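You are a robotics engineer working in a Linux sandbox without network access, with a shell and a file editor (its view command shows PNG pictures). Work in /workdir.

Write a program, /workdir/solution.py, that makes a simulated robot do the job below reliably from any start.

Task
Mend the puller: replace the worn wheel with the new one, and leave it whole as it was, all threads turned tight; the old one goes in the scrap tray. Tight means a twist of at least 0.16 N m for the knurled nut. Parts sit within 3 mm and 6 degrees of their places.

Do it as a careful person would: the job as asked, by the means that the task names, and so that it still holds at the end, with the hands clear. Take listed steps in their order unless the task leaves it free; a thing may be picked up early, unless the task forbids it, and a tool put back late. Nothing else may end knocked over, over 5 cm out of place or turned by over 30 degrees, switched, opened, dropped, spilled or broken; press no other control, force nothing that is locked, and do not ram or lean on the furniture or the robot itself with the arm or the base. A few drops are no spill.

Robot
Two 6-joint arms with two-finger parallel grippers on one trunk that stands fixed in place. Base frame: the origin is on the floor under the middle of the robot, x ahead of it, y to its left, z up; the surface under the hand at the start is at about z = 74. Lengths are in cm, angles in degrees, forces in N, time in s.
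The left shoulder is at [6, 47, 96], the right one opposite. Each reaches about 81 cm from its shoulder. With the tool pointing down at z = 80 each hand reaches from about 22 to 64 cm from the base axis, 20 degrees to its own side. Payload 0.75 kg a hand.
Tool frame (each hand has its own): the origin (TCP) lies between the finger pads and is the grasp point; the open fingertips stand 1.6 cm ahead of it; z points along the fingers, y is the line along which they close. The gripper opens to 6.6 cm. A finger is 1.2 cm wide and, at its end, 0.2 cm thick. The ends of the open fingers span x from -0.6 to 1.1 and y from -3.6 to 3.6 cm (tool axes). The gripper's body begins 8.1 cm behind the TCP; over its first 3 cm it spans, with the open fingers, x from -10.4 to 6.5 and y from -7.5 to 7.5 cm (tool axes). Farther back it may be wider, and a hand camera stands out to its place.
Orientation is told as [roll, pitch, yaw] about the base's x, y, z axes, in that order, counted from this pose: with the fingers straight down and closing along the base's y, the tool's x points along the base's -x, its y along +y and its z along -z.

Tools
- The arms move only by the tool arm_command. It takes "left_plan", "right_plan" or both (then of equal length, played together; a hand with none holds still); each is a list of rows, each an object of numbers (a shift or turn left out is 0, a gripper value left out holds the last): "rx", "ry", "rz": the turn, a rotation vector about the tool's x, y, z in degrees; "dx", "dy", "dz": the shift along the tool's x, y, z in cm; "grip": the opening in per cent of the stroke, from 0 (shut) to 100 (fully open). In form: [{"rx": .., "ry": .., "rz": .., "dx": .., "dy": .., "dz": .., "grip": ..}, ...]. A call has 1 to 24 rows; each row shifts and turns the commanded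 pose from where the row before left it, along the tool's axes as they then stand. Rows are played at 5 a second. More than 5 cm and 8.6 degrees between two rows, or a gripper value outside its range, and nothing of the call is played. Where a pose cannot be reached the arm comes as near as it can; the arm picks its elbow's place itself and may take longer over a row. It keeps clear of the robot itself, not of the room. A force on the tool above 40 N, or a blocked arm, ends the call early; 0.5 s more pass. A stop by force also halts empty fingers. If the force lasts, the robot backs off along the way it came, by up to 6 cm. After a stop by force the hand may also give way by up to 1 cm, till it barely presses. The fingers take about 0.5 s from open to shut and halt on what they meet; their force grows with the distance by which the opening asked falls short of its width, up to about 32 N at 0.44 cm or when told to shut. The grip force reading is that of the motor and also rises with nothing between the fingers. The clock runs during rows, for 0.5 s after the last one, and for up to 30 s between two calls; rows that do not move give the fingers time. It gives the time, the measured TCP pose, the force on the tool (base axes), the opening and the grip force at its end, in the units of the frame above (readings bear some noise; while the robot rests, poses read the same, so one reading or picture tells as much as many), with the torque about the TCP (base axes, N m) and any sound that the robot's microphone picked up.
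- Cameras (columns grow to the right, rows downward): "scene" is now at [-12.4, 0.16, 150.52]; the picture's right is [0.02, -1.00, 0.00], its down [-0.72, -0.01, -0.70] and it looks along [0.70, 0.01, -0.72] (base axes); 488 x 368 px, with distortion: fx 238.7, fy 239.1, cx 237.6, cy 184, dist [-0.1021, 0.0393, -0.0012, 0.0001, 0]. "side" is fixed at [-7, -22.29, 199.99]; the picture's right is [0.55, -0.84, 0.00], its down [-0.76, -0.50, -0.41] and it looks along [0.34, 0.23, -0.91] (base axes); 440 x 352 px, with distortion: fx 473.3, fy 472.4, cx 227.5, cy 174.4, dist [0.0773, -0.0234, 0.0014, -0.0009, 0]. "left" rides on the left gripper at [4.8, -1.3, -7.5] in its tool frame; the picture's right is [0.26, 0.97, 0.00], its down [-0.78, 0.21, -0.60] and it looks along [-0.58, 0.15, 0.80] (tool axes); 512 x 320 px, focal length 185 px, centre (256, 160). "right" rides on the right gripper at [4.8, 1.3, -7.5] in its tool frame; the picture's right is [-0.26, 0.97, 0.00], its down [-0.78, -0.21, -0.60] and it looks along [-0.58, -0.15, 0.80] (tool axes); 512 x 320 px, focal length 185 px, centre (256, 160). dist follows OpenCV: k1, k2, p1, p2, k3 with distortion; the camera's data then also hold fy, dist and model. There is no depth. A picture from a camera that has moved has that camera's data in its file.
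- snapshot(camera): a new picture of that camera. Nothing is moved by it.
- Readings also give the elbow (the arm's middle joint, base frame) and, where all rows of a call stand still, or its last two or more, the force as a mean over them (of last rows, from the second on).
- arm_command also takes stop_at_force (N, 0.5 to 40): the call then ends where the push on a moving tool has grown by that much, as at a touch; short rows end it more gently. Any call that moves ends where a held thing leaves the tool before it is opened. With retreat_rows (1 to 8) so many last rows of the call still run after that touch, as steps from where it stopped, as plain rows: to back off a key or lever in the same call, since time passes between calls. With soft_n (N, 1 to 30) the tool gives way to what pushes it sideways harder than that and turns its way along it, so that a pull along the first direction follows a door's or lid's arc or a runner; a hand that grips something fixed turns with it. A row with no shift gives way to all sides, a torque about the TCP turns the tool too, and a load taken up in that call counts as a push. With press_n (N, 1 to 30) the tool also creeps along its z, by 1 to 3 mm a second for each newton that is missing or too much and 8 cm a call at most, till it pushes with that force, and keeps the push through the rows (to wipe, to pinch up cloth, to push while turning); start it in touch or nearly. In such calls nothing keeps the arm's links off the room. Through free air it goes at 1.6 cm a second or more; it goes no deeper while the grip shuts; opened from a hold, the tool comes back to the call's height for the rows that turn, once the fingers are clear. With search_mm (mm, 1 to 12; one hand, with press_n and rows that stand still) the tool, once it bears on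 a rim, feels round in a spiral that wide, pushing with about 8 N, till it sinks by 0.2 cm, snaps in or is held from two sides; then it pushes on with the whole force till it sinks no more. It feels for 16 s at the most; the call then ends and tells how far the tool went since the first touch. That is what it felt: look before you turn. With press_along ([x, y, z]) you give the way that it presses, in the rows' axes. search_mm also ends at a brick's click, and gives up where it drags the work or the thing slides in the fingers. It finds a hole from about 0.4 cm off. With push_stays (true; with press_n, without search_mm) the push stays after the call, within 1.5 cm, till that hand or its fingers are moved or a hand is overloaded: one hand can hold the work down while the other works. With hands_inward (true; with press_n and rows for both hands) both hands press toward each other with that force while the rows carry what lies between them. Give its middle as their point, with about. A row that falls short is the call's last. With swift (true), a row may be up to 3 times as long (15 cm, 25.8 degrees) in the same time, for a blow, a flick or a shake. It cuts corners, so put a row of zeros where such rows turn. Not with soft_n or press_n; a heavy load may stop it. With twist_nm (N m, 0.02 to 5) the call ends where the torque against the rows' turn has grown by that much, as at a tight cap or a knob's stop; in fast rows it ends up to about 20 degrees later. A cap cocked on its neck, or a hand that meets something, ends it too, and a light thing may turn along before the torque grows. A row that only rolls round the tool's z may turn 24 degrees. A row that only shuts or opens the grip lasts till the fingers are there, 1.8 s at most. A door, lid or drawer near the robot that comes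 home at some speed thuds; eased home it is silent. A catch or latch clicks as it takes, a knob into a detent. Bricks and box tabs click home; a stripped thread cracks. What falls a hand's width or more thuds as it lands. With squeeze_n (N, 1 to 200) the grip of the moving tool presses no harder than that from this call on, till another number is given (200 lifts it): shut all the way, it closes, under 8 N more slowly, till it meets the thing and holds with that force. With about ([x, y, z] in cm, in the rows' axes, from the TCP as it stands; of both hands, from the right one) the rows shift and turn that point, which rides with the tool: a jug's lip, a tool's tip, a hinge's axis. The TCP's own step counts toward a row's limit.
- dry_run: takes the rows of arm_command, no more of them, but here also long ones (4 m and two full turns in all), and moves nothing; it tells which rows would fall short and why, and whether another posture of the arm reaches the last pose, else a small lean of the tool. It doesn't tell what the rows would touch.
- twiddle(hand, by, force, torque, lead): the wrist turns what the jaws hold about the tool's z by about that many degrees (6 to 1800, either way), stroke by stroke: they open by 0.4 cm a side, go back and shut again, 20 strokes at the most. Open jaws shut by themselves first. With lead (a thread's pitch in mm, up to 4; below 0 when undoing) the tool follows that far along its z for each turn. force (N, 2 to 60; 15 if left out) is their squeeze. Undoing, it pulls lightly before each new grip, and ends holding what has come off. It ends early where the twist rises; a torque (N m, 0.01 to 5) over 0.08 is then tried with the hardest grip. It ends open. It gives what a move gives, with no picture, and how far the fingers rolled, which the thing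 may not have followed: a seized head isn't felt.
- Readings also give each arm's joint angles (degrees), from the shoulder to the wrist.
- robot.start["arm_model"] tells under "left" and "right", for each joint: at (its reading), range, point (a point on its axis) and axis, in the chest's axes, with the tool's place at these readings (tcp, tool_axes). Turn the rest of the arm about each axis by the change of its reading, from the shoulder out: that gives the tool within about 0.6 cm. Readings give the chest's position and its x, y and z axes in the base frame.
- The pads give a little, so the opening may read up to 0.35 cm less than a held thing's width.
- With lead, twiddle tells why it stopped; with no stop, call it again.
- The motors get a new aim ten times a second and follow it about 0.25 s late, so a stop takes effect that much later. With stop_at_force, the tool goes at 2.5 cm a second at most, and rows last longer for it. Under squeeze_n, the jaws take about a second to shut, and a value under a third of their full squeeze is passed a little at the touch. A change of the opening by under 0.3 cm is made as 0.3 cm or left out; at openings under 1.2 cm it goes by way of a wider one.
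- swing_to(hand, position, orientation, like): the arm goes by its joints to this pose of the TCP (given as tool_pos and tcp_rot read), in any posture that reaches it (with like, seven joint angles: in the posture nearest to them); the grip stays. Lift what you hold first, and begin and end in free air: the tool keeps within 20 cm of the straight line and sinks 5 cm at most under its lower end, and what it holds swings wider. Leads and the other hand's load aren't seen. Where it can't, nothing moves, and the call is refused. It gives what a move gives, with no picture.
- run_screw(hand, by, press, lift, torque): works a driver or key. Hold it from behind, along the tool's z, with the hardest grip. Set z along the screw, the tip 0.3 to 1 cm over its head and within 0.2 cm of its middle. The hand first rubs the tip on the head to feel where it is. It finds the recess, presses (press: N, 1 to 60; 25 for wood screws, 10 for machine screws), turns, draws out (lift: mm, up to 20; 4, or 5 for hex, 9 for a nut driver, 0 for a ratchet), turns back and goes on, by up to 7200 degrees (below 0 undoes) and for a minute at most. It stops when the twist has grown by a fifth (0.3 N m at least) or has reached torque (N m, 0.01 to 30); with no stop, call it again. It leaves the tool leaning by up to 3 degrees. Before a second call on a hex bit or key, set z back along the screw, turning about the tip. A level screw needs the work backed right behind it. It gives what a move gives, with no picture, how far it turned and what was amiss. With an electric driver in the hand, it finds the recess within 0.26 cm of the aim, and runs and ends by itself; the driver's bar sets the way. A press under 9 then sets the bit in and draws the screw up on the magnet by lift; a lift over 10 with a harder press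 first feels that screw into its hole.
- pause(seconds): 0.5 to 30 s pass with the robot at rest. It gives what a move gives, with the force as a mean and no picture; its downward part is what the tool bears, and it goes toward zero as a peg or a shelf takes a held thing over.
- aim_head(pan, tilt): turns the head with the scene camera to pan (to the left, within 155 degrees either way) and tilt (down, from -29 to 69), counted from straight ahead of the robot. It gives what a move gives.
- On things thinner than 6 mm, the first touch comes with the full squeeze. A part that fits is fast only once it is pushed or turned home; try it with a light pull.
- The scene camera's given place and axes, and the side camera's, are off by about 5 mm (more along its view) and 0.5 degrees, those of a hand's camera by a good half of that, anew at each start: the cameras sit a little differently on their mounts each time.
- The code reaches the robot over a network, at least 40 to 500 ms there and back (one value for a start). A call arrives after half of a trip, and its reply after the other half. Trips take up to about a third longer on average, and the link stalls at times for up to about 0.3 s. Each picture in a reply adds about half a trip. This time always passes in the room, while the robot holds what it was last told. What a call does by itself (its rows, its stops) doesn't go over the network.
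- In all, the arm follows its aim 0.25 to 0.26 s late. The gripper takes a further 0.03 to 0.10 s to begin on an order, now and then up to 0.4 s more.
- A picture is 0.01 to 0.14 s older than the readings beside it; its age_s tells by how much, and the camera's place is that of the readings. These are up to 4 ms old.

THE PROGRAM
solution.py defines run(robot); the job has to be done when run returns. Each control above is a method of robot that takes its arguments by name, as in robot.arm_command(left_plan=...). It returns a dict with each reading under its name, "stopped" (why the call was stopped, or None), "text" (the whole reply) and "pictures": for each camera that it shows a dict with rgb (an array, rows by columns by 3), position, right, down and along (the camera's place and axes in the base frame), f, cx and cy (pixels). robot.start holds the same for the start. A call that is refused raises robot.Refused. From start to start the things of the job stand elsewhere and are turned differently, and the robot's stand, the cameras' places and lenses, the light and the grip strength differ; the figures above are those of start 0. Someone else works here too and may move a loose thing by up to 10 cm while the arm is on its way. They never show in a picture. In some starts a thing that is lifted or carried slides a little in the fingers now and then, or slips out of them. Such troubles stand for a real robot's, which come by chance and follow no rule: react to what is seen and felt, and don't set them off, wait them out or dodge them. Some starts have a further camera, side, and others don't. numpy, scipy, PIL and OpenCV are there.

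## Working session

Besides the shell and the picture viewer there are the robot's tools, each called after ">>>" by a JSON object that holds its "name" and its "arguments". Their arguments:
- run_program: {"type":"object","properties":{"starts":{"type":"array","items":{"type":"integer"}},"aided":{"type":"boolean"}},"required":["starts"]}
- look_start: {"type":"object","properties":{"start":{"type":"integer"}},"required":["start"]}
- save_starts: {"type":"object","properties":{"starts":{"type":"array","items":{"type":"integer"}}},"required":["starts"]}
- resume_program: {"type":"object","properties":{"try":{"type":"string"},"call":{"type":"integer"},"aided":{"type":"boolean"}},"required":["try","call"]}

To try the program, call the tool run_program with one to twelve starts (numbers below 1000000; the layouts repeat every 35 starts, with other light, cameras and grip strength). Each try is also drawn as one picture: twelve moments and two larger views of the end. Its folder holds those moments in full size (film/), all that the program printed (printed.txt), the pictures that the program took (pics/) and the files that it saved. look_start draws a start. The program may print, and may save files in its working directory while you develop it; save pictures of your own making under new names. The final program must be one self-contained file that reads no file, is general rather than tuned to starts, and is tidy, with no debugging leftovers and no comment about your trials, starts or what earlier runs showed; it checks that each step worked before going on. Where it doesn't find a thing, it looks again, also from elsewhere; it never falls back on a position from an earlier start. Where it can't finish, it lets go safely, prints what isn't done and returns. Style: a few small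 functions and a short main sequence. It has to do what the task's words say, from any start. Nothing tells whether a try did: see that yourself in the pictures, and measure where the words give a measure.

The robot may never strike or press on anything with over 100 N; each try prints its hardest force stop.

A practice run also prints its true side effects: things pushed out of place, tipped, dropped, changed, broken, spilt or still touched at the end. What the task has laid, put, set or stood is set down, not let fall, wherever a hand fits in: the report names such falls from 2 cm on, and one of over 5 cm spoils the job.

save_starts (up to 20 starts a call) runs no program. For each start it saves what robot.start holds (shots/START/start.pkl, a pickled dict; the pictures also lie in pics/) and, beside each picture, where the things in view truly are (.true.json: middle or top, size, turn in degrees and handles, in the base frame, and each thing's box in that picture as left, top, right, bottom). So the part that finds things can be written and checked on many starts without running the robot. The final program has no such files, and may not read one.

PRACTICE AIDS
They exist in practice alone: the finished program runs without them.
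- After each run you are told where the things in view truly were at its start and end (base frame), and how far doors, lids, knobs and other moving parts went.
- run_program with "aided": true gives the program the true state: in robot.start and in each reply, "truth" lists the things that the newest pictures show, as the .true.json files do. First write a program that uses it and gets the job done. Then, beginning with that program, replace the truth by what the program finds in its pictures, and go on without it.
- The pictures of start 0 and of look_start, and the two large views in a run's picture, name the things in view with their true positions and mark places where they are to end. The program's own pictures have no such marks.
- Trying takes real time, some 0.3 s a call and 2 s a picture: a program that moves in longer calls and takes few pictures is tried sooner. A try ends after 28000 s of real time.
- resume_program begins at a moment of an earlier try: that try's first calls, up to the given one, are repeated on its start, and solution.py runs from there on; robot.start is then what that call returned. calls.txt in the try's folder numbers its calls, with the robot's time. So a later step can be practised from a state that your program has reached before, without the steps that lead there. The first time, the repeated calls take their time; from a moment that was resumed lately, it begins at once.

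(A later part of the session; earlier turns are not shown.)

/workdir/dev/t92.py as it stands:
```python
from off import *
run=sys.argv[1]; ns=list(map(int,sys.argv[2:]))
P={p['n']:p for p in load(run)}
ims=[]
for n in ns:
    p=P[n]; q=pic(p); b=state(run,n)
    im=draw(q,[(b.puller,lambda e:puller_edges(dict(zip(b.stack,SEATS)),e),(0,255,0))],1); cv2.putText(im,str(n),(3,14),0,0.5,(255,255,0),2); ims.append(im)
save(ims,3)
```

View /workdir/v/a.png

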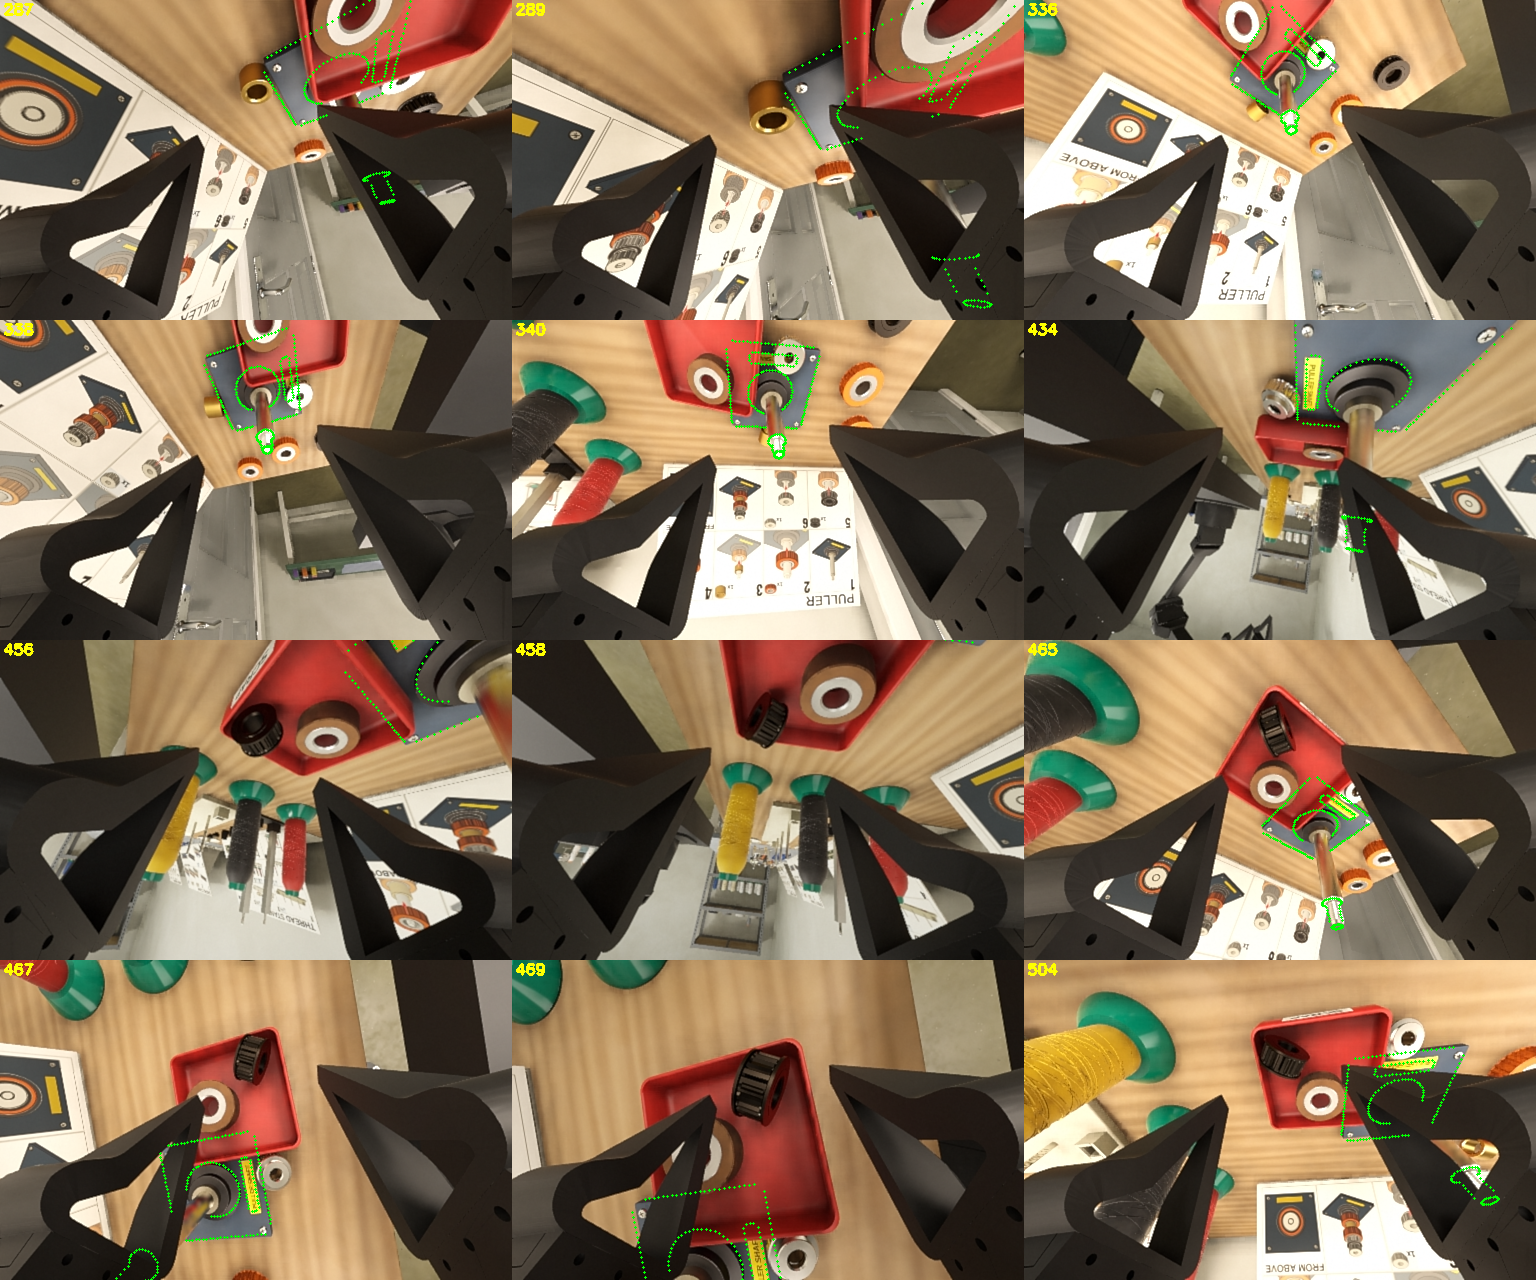

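```bash
cd /workdir; L=runs/063_start163/log.txt; awk '$1>=253 && $1<=282' $L | grep -v "fit_part\|match" | cut -c1-230; cd dev; python3 t92.py 063_start163 263 266 268 270 281 283; cat t91.out
```

```text
253  510    grip 100 6.58 0.0
253  510 DROP wheel [-3.34 -0.31  0.  ]
253  510 PRINT Setback: dropped.
253  510 == recover  wheel
254  511    grip 100 6.58 0.1
255  513    l move [-4.47  0.2  22.84] miss [ 0.13  0.05 -0.54] 0.7 F [ 0.8 -1.1 -3. ] w 6.58
256  515    l move [-3.47  5.09 22.54] miss [0.07 0.16 0.15] 0.3 F [ 3.7 -4.3 -1.2] w 6.58
257  515    TRUE wheel [-3.8 -6.7  2.5] tilt 90 yaw -89.0; knurled nut [-5.5  1.6  1. ] tilt 0 yaw 141.0; worn wheel [  1.6 -15.1   0.4] tilt 0 yaw -108.0; scrap tray [  1.  -15.3   0. ] tilt 0 yaw -89.0
257  515    fit9 share 0.75 [-0.05  0.02 -0.01  0.   -0.03  0.22  0.01 -0.01 -0.04]
257  515    height_on_shaft wheel -> None
258  520    l move [-6.46  2.45 22.2 ] miss [-0.13 -0.08  0.39] 1.1 F [-2.6  6.3 -2. ] w 6.58
259  520    fit9 share 0.73 [-0.17 -0.07  0.07  0.24  0.02 -0.19 -0.01  0.01  0.01]
259  520    height_on_shaft wheel -> None
260  526    l move [ 0.09  6.91 22.2 ] miss [ 0.08 -0.07  0.01] 0.5 F [-5.2  5.7 -1.6] w 6.58
261  526    fit9 share 0.73 [ 0.27 -0.03  0.03 -0.32 -0.03 -0.01  0.01 -0.02 -0.  ]
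261  526    height_on_shaft wheel -> None
261  526 == search  wheel
262  531    l move [-6.74  5.07 23.34] miss [-0.04 -0.04 -0.35] 0.6 F [ 4.4 -8.8 -0.1] w 6.58
263  531    discern wheel -> [33.5  -6.7  76.79]
264  537    l move [-10.25  32.63  36.  ] miss [-0.05  0.15  0.28] 1.4 F [ 1.4 -1.3 -1.8] w 6.58
265  540    r move [-3.65 -7.12 13.32] miss [ 0.08 -0.15 -0.36] 0.8 F [ 0.7 -0.1  2.5] w 6.60
266  540    discern wheel -> [33.19 -6.16 77.58]
266  540 == turn_up  wheel [33.19 -6.16 77.58]
267  547    r move [-10.25 -33.37  36.  ] miss [-0.35 -0.14  0.07] 0.8 F [ 1.6  1.4 -1.2] w 6.60
268  552    l move [-12.44  -6.47  12.37] miss [-0.07  0.3  -0.73] 1.1 F [ 0.1 -1.6  1.7] w 6.58
270  554    l move [-7.35 -6.45  7.45] miss [ 0.14  0.2  -0.26] 0.5 F [ 0.  -2.6  0.6] w 6.58
272  556    l move [-5.55 -6.72  5.57] miss [ 0.   -0.08  0.2 ] 0.3 F [-1.4  9.4  2.8] w 6.58
273  558    l move [-4.49 -6.75  4.51] miss [ 0.07 -0.14  0.05] 0.3 F [-2.1 10.4  2.5] w 6.58
274  564    grip 0 5.54 31.2
275  566    l move [-4.36 -6.95  7.58] miss [-0.21  0.49 -1.36] 1.7 F [ 1.8 -5.9 -6.3] w 5.54
276  572    l move [-0.93 13.42  5.33] miss [ 0.06 -0.42  0.74] 1.6 F [-1.3  1.   1.6] w 5.41
277  574    l move [-0.93 13.42  2.33] miss [-0.02 -0.19  0.11] 0.8 F [-6.5  6.   1.7] w 5.41
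278  576    grip 100 6.6 0.0
279  578    l move [ 3.02 12.65  8.18] miss [-0.05  0.14 -0.07] 0.2 F [-10.2   8.8   1.2] w 6.60
279  578 == search  wheel
280  582    l move [-6.01 17.96 22.54] miss [-0.18 -0.04 -0.04] 0.4 F [ 3.7 -4.8  0.8] w 6.60
281  582    TRUE wheel [-2.  13.4  0. ] tilt 0 yaw -172.0; worn wheel [-1.  -8.2  1.7] tilt 13 yaw -120.0; scrap tray [-3.6 -8.1  1.3] tilt 13 yaw -96.0
281  582    discern wheel -> [36.36 13.73 74.  ]
282  586    l move [-4.63 16.42 12.75] miss [0.05 0.1  0.07] 0.5 F [ 0.9 -1.3  2.9] w 6.60
607Traceback (most recent call last):
  File "/workdir/dev/t92.py", line 6, in <module>
    p=P[n]; q=pic(p); b=state(run,n)
      ~^^^
KeyError: 268
```

```bash
cd /workdir && wc -l dev/main.py && cat t91.out 2>/dev/null | tail -30; ls dev | tr '\n' ' '; ps aux | grep python | head
```

```text
1358 dev/main.py
agent    13378  0.0  0.0   4320  2620 ?        S    11:15   0:00 grep python
```

```bash
cd /workdir && sed -n 1,420p dev/main.py
```

```text
"""Mend the puller: take its stack apart, scrap the worn wheel, rebuild it with the new one, tighten the nut.

Lengths are in cm and angles in degrees. Poses are 4 x 4 matrices in the base frame.
"""
from collections import namedtuple

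import cv2
import numpy as np
from numpy.linalg import inv, norm
from scipy import ndimage
from scipy.spatial.transform import Rotation

# ---------------------------------------------------------------- the things and the hand

TABLE = 74.0
UP = np.array([0.0, 0.0, 1.0])
DOWN = np.diag([-1.0, 1.0, -1.0])

# Colours, as ranges of log(red / green), log(blue / green) and log(green) counted from the bench's wood.
WOOD_TONE = (0.2, -0.32, 5.08)
COLOURS = {
    'wood': ((-0.09, 0.11), (-0.13, 0.11), (-0.55, 0.3)),
    'plate': ((-0.5, -0.17), (0.28, 0.7), (-1.1, -0.1)),
    'yellow': ((-0.3, -0.03), (-2.0, -0.12), (0.0, 1.0)),
    'red': ((0.5, 1.6), (-0.05, 0.5), (-2.0, -0.3)),
    'orange': ((0.08, 0.9), (-2.0, -0.1), (-0.9, 0.3)),
    'brown': ((0.08, 0.4), (-0.3, 0.12), (-1.4, -0.15)),
    'brass': ((-0.15, 0.3), (-1.5, -0.14), (-1.2, 0.5)),
    'steel': ((-0.3, 0.0), (0.08, 0.45), (-0.9, 0.8)),
    'graphite': ((-0.25, 0.08), (0.02, 0.4), (-2.2, -0.4)),
    'dark': ((-1.0, 1.0), (-1.0, 1.0), (-3.0, -0.5)),
    'black': ((-0.4, 0.5), (-0.3, 0.5), (-3.0, -1.0)),
}
# Changes of RGB across an edge whose two sides are known.
ONTO_PLATE, ONTO_LABEL, ONTO_HUB, ANY = (-90, -48, 13), (145, 118, -58), (0, 90, 160), (0, 0, 0)

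# body and collars: (from, to, radius); rings: (height, radius, change); face: (radius, colour) on the top.
Shape = namedtuple('Shape', 'height body rings face collars', defaults=[()])
HUB_RINGS = [(2.2, 1.87, ONTO_HUB), (2.25, 1.15, ANY)]
WHEEL = Shape(2.2, (0.12, 2.1, 2.77), HUB_RINGS, [(2.35, 'orange'), (1.5, 'steel'), (0.4, 'dark')])
SHAPES = {
    'new wheel': WHEEL,
    'wheel': WHEEL,
    'worn wheel': Shape(2.2, (0.1, 2.06, 2.74), HUB_RINGS, [(2.35, 'brown'), (1.5, 'steel'), (0.4, 'dark')]),
    'sleeve': Shape(2.4, (0.14, 2.31, 1.57), [(2.4, 1.14, ANY)], [(1.35, 'brass'), (0.5, 'dark')]),
    'pulley': Shape(2.1, (0.1, 2.08, 2.21), [], [(1.85, 'graphite'), (1.35, 'graphite'), (0.4, 'dark')]),
    'nut': Shape(2.0, (0.66, 1.95, 1.81), [(2.0, 0.61, ANY), (0, 0.61, ANY)],
                 [(1.4, 'steel'), (1.0, 'steel'), (0.2, 'dark')], [(0, 0.66, 1.32)]),
}
SEATS = [3.4, 5.6, 8.0, 10.2, 12.3]
SHAFT = [(0.8, 1.0, 3.28), (1.0, 3.4, 2.0), (3.4, 11.91, 0.98), (11.91, 13.8, 0.6)]
TIP, THREAD_START, PITCH = 14.05, 13.4, 0.175
TRAY_FLOOR = 0.4
TRAVEL = TABLE + 19.5

STROKE, REACH = 6.59, 59.3
GENTLE, FIRM = 9, 200
SWEEP, TIGHT = 310, 0.3
PAD, WRIST = np.array([0.0, 0.0, 1.0]), np.array([0.0, 0.0, -20.0])
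# The hand as balls (x, y, z, radius) in the tool frame, with the room that it sweeps when it is drawn back.
HAND = np.array([(x, s * y, z, r) for s in (-1, 1) for x, y, z, r in (
    (0.2, 3.6, 1.2, 0.6), (0, 4.3, -1.2, 1.4), (0, 5, -4.5, 2.6), (0, 5, -9.5, 3.6), (0, 5, -14, 3.2), (0, 5, -18, 3))]
    + [(0, 0, -9.5, 3.6), (-7.5, 0, -11.5, 3.8), (4.8, 0, -8.5, 2.3), (4.8, 0, -15, 2.3), (0, 0, -20, 4.5)])
# The robot's own stand, with the room that the arms keep round it.
STAND = np.array([(x, y, TABLE + z) for x, z in ((13.5, 14), (14.5, 6), (16.5, 2.5)) for y in range(-60, 61, 2)])


class Setback(Exception):
    """A step went wrong, and may be tried again."""


class Stuck(Exception):
    """The job cannot go on."""


# ---------------------------------------------------------------- geometry

def turn(degrees):
    return Rotation.from_rotvec(np.asarray(degrees, float), degrees=True).as_matrix()


def rotvec(T):
    return Rotation.from_matrix(T[:3, :3]).as_rotvec(degrees=True)


def axes_of(columns):
    return Rotation.from_matrix(np.array(columns, float).T).as_matrix()


def tool_axes(roll_pitch_yaw):
    return Rotation.from_euler('xyz', roll_pitch_yaw, degrees=True).as_matrix() @ DOWN


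def frame(place=(0, 0, 0), axes=np.eye(3)):
    T = np.eye(4)
    T[:3, :3], T[:3, 3] = axes, place
    return T


def apply(T, points):
    return np.asarray(points, float) @ T[:3, :3].T + T[:3, 3]


def nudged(T, x):
    return T @ frame(x[:3], turn(x[3:6]))


def raised(T, by):
    return frame(by * UP) @ T


def backed(T, by):
    return T @ frame(-by * UP)


def rolled(T, by):
    return T @ frame(axes=turn(by * UP))


def way(A, B):
    """The shift and the turn from pose A to pose B, in base axes."""
    return np.r_[B[:3, 3] - A[:3, 3], rotvec(B @ inv(A))]


def rows_between(A, B):
    """The rows of arm_command that lead from pose A to pose B."""
    shift, spin = (inv(A) @ B)[:3, 3], rotvec(inv(A) @ B)
    n = int(max(np.ceil(norm(shift) / 4.8), np.ceil(norm(spin) / 8.4), 1))
    return [dict(zip(('dx', 'dy', 'dz', 'rx', 'ry', 'rz'), (np.r_[shift, spin] / n).tolist()))] * n


def ring(radius, z, n=12):
    a = np.arange(n) * 2 * np.pi / n
    return np.c_[radius * np.cos(a), radius * np.sin(a), np.full(n, z)]


def square(half, z, n=5):
    s = np.linspace(-half, half, n, endpoint=False)
    side = np.c_[s, np.full(n, -half), np.full(n, z)]
    return np.vstack([side @ turn(a * UP).T for a in (0, 90, 180, 270)])


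def grid(centre, reach, step):
    s = np.arange(-reach, reach + step / 2, step)
    x, y = np.meshgrid(s, s, indexing='ij')
    return np.stack([x, y, 0 * x], -1) + centre


def outline(name, margin=0.0):
    shape = SHAPES[name]
    return np.vstack([ring(radius + margin, z, 24) for *ends, radius in (shape.body, *shape.collars) for z in ends])


def middle(name, pose):
    return apply(pose, np.mean(SHAPES[name].body[:2]) * UP)


def postures(name, foot, on_side):
    """The poses in which a part can rest on a point, on its side or on a face; only the nut's two faces differ."""
    if on_side:
        lying = frame(SHAPES[name].body[2] * UP, turn((0, -90, 0))) @ frame(-middle(name, frame()))
        return [rolled(frame(foot), a) @ lying for a in range(0, 360, 20)]
    return [frame(foot)] + [frame(foot + SHAPES[name].height * UP, DOWN)] * (name == 'nut')


# ---------------------------------------------------------------- pictures

class Picture:
    def __init__(self, data):
        self.rgb = np.asarray(data['rgb'], np.float32)
        self.pose = frame(data['position'], axes_of([data['right'], data['down'], data['along']]))
        self.focus = np.array([data['f'], data.get('fy', data['f'])])
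        self.centre = np.array([data['cx'], data['cy']]) - 0.5
        self.dist = data.get('dist')
        self.hidden = np.ones(self.rgb.shape[:2], np.uint8)
        self.hidden[2:-2, 2:-2] = 0
        red, green, blue = np.log(self.rgb + 12).transpose(2, 0, 1)
        tones, wood = np.dstack([red - green, blue - green, green]), WOOD_TONE
        uv = self.project(apply(inv(self.pose), grid((42, 0, TABLE), 32, 0.5)[28:100]))
        samples = self.pick(tones, uv[self.shows(uv)])
        for width in (1.8, 1.4, 1, 1):
            near = samples[(abs(samples - wood) < width * np.array([0.08, 0.07, 0.4])).all(-1)]
            wood = np.median(near, 0) if len(near) > 100 else wood
        self.tones = tones - wood

    def project(self, points):
        """The pixels of points given in the camera's frame."""
        xy = points[..., :2] / np.maximum(points[..., 2:], 0.3)
        if self.dist is not None:
            k1, k2, p1, p2, k3 = self.dist
            x, y = np.clip(xy[..., 0], -2, 2), np.clip(xy[..., 1], -2, 2)
            r2 = x * x + y * y
            k = 1 + k1 * r2 + k2 * r2 ** 2 + k3 * r2 ** 3
            xy = np.stack([x * k + 2 * p1 * x * y + p2 * (r2 + 2 * x * x),
                           y * k + p1 * (r2 + 2 * y * y) + 2 * p2 * x * y], -1)
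        return self.centre + self.focus * xy

    @staticmethod
    def sample(image, uv):
        return cv2.remap(image, uv.astype(np.float32), None, cv2.INTER_LINEAR, borderMode=cv2.BORDER_REPLICATE)

    @staticmethod
    def pick(image, uv):
        x, y = np.moveaxis(np.clip(np.rint(uv), 0, (image.shape[1] - 1, image.shape[0] - 1)).astype(int), -1, 0)
        return image[y, x]

    def shows(self, uv):
        return self.pick(self.hidden, uv) == 0

    def hide(self, points):
        hull = cv2.convexHull(np.rint(np.clip(self.project(points), -3000, 3000)).astype(np.int32))
        cv2.fillConvexPoly(self.hidden, hull, 1)
        cv2.polylines(self.hidden, [hull], True, 1, 4)

    def has(self, colours, points):
        """For points in the base frame: where the picture shows one of these colours, and where it shows anything."""
        uv = self.project(apply(inv(self.pose), points))
        low, high = np.array([COLOURS[name] for name in colours.split()]).transpose(2, 0, 1)
        tones, seen = self.pick(self.tones, uv)[..., None, :], self.shows(uv)
        return ((tones > low) & (tones < high)).all(-1).any(-1) & seen, seen

    def share(self, colours, points):
        hits, seen = self.has(colours, points)
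        return (hits.mean(-1) + 0.03) / (seen.mean(-1) + 0.1)


def match(picture, swatches, places, yaws=(0,)):
    """The pose, among these places and yaws, where a thing's coloured swatches fit best, and how well (0 to 1)."""
    places, best = places.reshape(-1, 1, 3), (None, -1)
    for yaw in yaws:
        axes = turn(yaw * UP)
        shares = [picture.share(colour, places + points @ axes.T) for colour, points in swatches]
        score = np.exp(np.log(np.maximum(shares, 0.02)).mean(0))
        if score.max() > best[1]:
            near = norm(places[:, 0] - places[score.argmax(), 0], axis=1) < 1.5
            best = frame(places[near & (score > 0.93 * score.max()), 0].mean(0), axes), score.max()
    return best


PULLER_SWATCHES = [('plate', np.array([(x, y, 0.8) for x in (-3.5, -1, 1.5, 4) for y in (-5, -4.2, 4.2, 5)])),
                   ('yellow', np.array([(-4.5, y, 0.8) for y in np.linspace(-2.7, 2.7, 7)])),
                   ('wood', square(7.3, 0)), ('black', ring(0.8, 9.9, 6))]
TRAY_SWATCHES = [('red', np.vstack([square(4, TRAY_FLOOR), square(1.5, TRAY_FLOOR, 2)])),
                 ('red', square(5.3, 2.6, 8)), ('wood', square(7.2, 1.5, 8))]


def part_swatches(name, on_side):
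    shape, radius = SHAPES[name], SHAPES[name].body[2]
    if on_side:
        return [(shape.face[0][1], ring(0.7, 1.6 * radius)), ('wood red plate', ring(radius + 1.5, radius))]
    return [(colour, ring(r, shape.height)) for r, colour in shape.face] + [('wood red plate', ring(radius + 1.5, 1))]


# ---------------------------------------------------------------- edge models: rows of point, direction, change

def segment(a, b, n, change=ANY, trim=0.06):
    a, b = np.array(a, float), np.array(b, float)
    points = a + (b - a) * np.linspace(trim, 1 - trim, n)[:, None]
    return np.c_[points, np.tile((b - a) / norm(b - a), (n, 1)), np.tile(change, (n, 1))]


def circle(z, radius, change=ANY):
    points = ring(radius, z, int(20 + 10 * radius))
    return np.c_[points, np.cross(UP, points) / radius, np.tile(change, (len(points), 1))]


def flanks(z0, z1, radius, eye):
    towards, aside = np.arctan2(eye[1], eye[0]), np.arccos(radius / max(norm(eye[:2]), radius))
    feet = [radius * np.array([np.cos(a), np.sin(a), 0]) for a in (towards - aside, towards + aside)]
    return np.vstack([segment(foot + z0 * UP, foot + z1 * UP, 5, trim=0.15) for foot in feet])


def in_sight(edges, eye, cylinders, slack=0.03):
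    """The edges that none of these upright cylinders hides from the eye."""
    points, ray = edges[:, :3], eye - edges[:, :3] + 1e-9
    nearest = -(points[:, :2] * ray[:, :2]).sum(1) / (ray[:, :2] ** 2).sum(1)
    hidden = np.zeros(len(points), bool)
    for z0, z1, radius in cylinders:
        ends = np.sort(np.c_[z0 + slack - points[:, 2], z1 - slack - points[:, 2]] / ray[:, 2:], axis=1)
        low, high = np.maximum(ends[:, 0], 0), np.minimum(ends[:, 1], 1)
        closest = points[:, :2] + np.clip(nearest, low, high)[:, None] * ray[:, :2]
        hidden |= (high > low) & (norm(closest, axis=1) < radius - slack)
    return edges[~hidden]


def part_edges(name, eye, z=0.0):
    shape = SHAPES[name]
    solid = np.add([shape.body, *shape.collars], (z, z, 0))
    edges = [circle(z + height, r, change) for height, r, change in shape.rings]
    for z0, z1, radius in solid:
        edges += [circle(z0, radius), circle(z1, radius), flanks(z0, z1, radius, eye)]
    return in_sight(np.vstack(edges), eye, solid)


def plate_edges(eye):
    edges, corners = [], np.array([(-6, -6), (6, -6), (6, 6), (-6, 6)])
    for a, b in zip(corners, np.roll(corners, -1, 0)):
        z = 0 if (a + b) @ eye[:2] > 72 else 0.8
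        edges.append(segment((*a, z), (*b, z), 24, ONTO_PLATE))
    label = np.array([(-5.14, -3.17, 0.8), (-3.89, -3.17, 0.8), (-3.89, 3.17, 0.8), (-5.14, 3.17, 0.8)])
    for a, b, n in zip(label, np.roll(label, -1, 0), (3, 14, 3, 14)):
        edges.append(segment(a, b, n, ONTO_LABEL, 0.8 / n))
    return np.vstack(edges)


def puller_edges(stack, eye):
    solid = SHAFT + [np.add(SHAPES[name].body, (z, z, 0)) for name, z in stack.items()]
    edges = [circle(1.0, 3.28)] + [part_edges(name, eye, z) for name, z in stack.items()]
    if 'nut' not in stack:
        edges += [circle(11.91, 0.98), circle(TIP, 0.5), flanks(12.3, 13.8, 0.6, eye)]
    return np.vstack([in_sight(plate_edges(eye), eye, solid, -0.15), in_sight(np.vstack(edges), eye, solid)])


def finger_edges(width):
    edges = []
    for s in (-1, 1):
        near, far = (np.array([x, s * (width / 2 + 0.073), 1.82]) for x in (0.8, -0.255))
        change = np.full(3, -60.0 * s)
        edges += [segment(near + (0.436, 0.76 * s, -2), near, 12, change, 0.1), segment(near, far, 5, change, 0.2),
                  segment(far, far + (-1.208, 0.288 * s, -4), 14, change, 0.1)]
    return np.vstack(edges)


def finger_hulls(width):
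    tip = ((0.8, 0.07, 1.82), (-0.26, 0.07, 1.82), (-2.2, 0.4, -5), (2, 2.2, -3.8), (2, 0.3, -5), (0, 3, -5))
    root = ((2.6, 0.8, -3.9), (2.6, 3.2, -3.9), (2.6, 3.2, -6), (-2.5, 0.4, -5), (-2.5, 0.4, -7.5), (2.6, 0.4, -6),
            (2, 0.5, -3.4))
    return [[(x, s * (width / 2 + y), z) for x, y, z in hull] for s in (-1, 1) for hull in (tip, root)]


# ---------------------------------------------------------------- fitting edge models to pictures

def traced(picture, T, edges):
    uv = picture.project(apply(T, edges[:, :3]))
    along = picture.project(apply(T, edges[:, :3] + 0.01 * edges[:, 3:6])) - uv
    along /= np.maximum(norm(along, axis=1), 1e-9)[:, None]
    return uv, along, np.c_[along[:, 1], -along[:, 0]]


def contrast(gradient, changes):
    size = norm(changes, axis=-1)
    signed = (gradient * changes).sum(-1) / np.maximum(size, 1)
    return np.where(size > 0, np.maximum(signed, 0), norm(gradient, axis=-1))


def coarse_offsets(picture, T, edges, reach):
    """How far each edge has to go when the whole model is shifted and scaled onto the picture."""
    uv, _, across = traced(picture, T, edges)
    soft, best = cv2.GaussianBlur(picture.rgb, (0, 0), 1.5), (-1, uv)
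    for scale in (0.92, 0.96, 1.0, 1.04, 1.08):
        at = uv.mean(0) + scale * (uv - uv.mean(0)) + grid(0, reach, 1.5)[..., :2].reshape(-1, 1, 2)
        gradient = (picture.sample(soft, at + 1.5 * across) - picture.sample(soft, at - 1.5 * across)) / 3
        score = (np.sqrt(np.minimum(contrast(gradient, edges[:, 6:]), 15)) * picture.shows(at)).sum(1)
        if score.max() > best[0]:
            best = score.max(), at[score.argmax()]
    return ((best[1] - uv) * across).sum(1), 0.3 * picture.shows(best[1])


def fine_offsets(picture, T, edges, reach):
    """How far each edge lies from the nearest strong edge of the picture, and the weight of that."""
    uv, along, across = traced(picture, T, edges)
    steps = np.arange(-reach - 1.5, reach + 1.6, 0.5)
    at = uv[:, None] + across[:, None] * steps[:, None]
    profile = sum(picture.sample(picture.rgb, at + k * along[:, None]) for k in (-1, 0, 1)) / 3
    g = contrast(2 * ndimage.gaussian_filter1d(profile, 1.3, axis=1, order=1), edges[:, None, 6:])
    peak = (g[:, 1:-1] >= g[:, :-2]) & (g[:, 1:-1] > g[:, 2:]) & (abs(steps[1:-1]) <= reach)
    i, k = np.arange(len(g)), np.argmax(peak * g[:, 1:-1] * np.exp(-0.5 * (steps[1:-1] / reach) ** 2), axis=1)
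    a, b, c = g[i, k], g[i, k + 1], g[i, k + 2]
    offset = np.clip(steps[k + 1] + 0.25 * (a - c) / np.minimum(a - 2 * b + c, -1e-6), -reach - 1, reach + 1)
    return offset, np.clip((b - 3) / 10, 0, 1) * peak[i, k] * picture.shows(uv)


def fit(picture, placed, model, doubt, search=0, x=0):
    """Find the correction x, of covariance doubt, with which placed(x) lays the model's edges on the picture.

    Gives x, its new covariance and the share of the edges in view that were met.
    """
    x, hold = x + np.zeros(len(doubt)), inv(doubt)
    for reach in [0] * bool(search) + [5, 3.5, 2.5, 1.5, 1.5]:
        T = placed(x)
        edges = model(inv(T)[:3, 3])
        if len(edges) < 20:
            return x, doubt, 0.0
        uv, _, across = traced(picture, T, edges)
        offset, weight = fine_offsets(picture, T, edges, reach) if reach else coarse_offsets(picture, T, edges, search)
        moved = np.array([picture.project(apply(placed(x + 0.01 * e), edges[:, :3])) for e in np.eye(len(x))])
        J, step = ((moved - uv) * across).sum(-1).T / 0.01, np.zeros(len(x))
        for _ in range(5):
            miss = offset - J @ step
            w = weight / (1 + (miss / (0.35 * (reach or 100))) ** 2) ** 2 / 0.8 ** 2
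            H = J.T @ (J * w[:, None]) + hold
            step = np.linalg.solve(H, J.T @ (w * offset) - hold @ x)
        x = x + step
    return x, inv(H), ((weight > 0.2) & (abs(miss) < 1)).sum() / max(picture.shows(uv).sum(), min(0.5 * len(uv), 70))


def fit_puller(picture, placed, stack, doubt, search):
    """As fit, for the puller; where that fits poorly, it begins again with the plate alone, from other guesses."""
    def whole(eye):
        return puller_edges(stack, eye)

    def plate(eye):
        edges = whole(eye)
        return edges[edges[:, 2] < 0.9]
    best = fit(picture, placed, whole, doubt, search)
    for guess in np.linspace(0, 1.2, 8)[:, None] * np.random.default_rng(0).multivariate_normal(0 * doubt[0], doubt, 8):
        if best[2] > 0.82:
            break
        x, _, _ = fit(picture, placed, plate, doubt, search + 8, guess)
        best = max(best, *(fit(picture, placed, whole, doubt, reach, x) for reach in (0, 8)), key=lambda f: f[2])
    return best


def fit_part(picture, name, pose, spreads, reach):
    """A part's pose in a picture, from a guess that is off by about these spreads, and the share of edges met."""
    def placed(x):
        return inv(picture.pose) @ nudged(pose, x) @ np.diag([1 + x[6] / 100] * 2 + [1, 1])
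    doubt = np.diag(np.square([*spreads, 0.01, 1.5]))
    search = reach * picture.focus[0] / norm(way(picture.pose, pose)[:3])
    x, _, share = fit(picture, placed, lambda eye: part_edges(name, eye), doubt, search)
```

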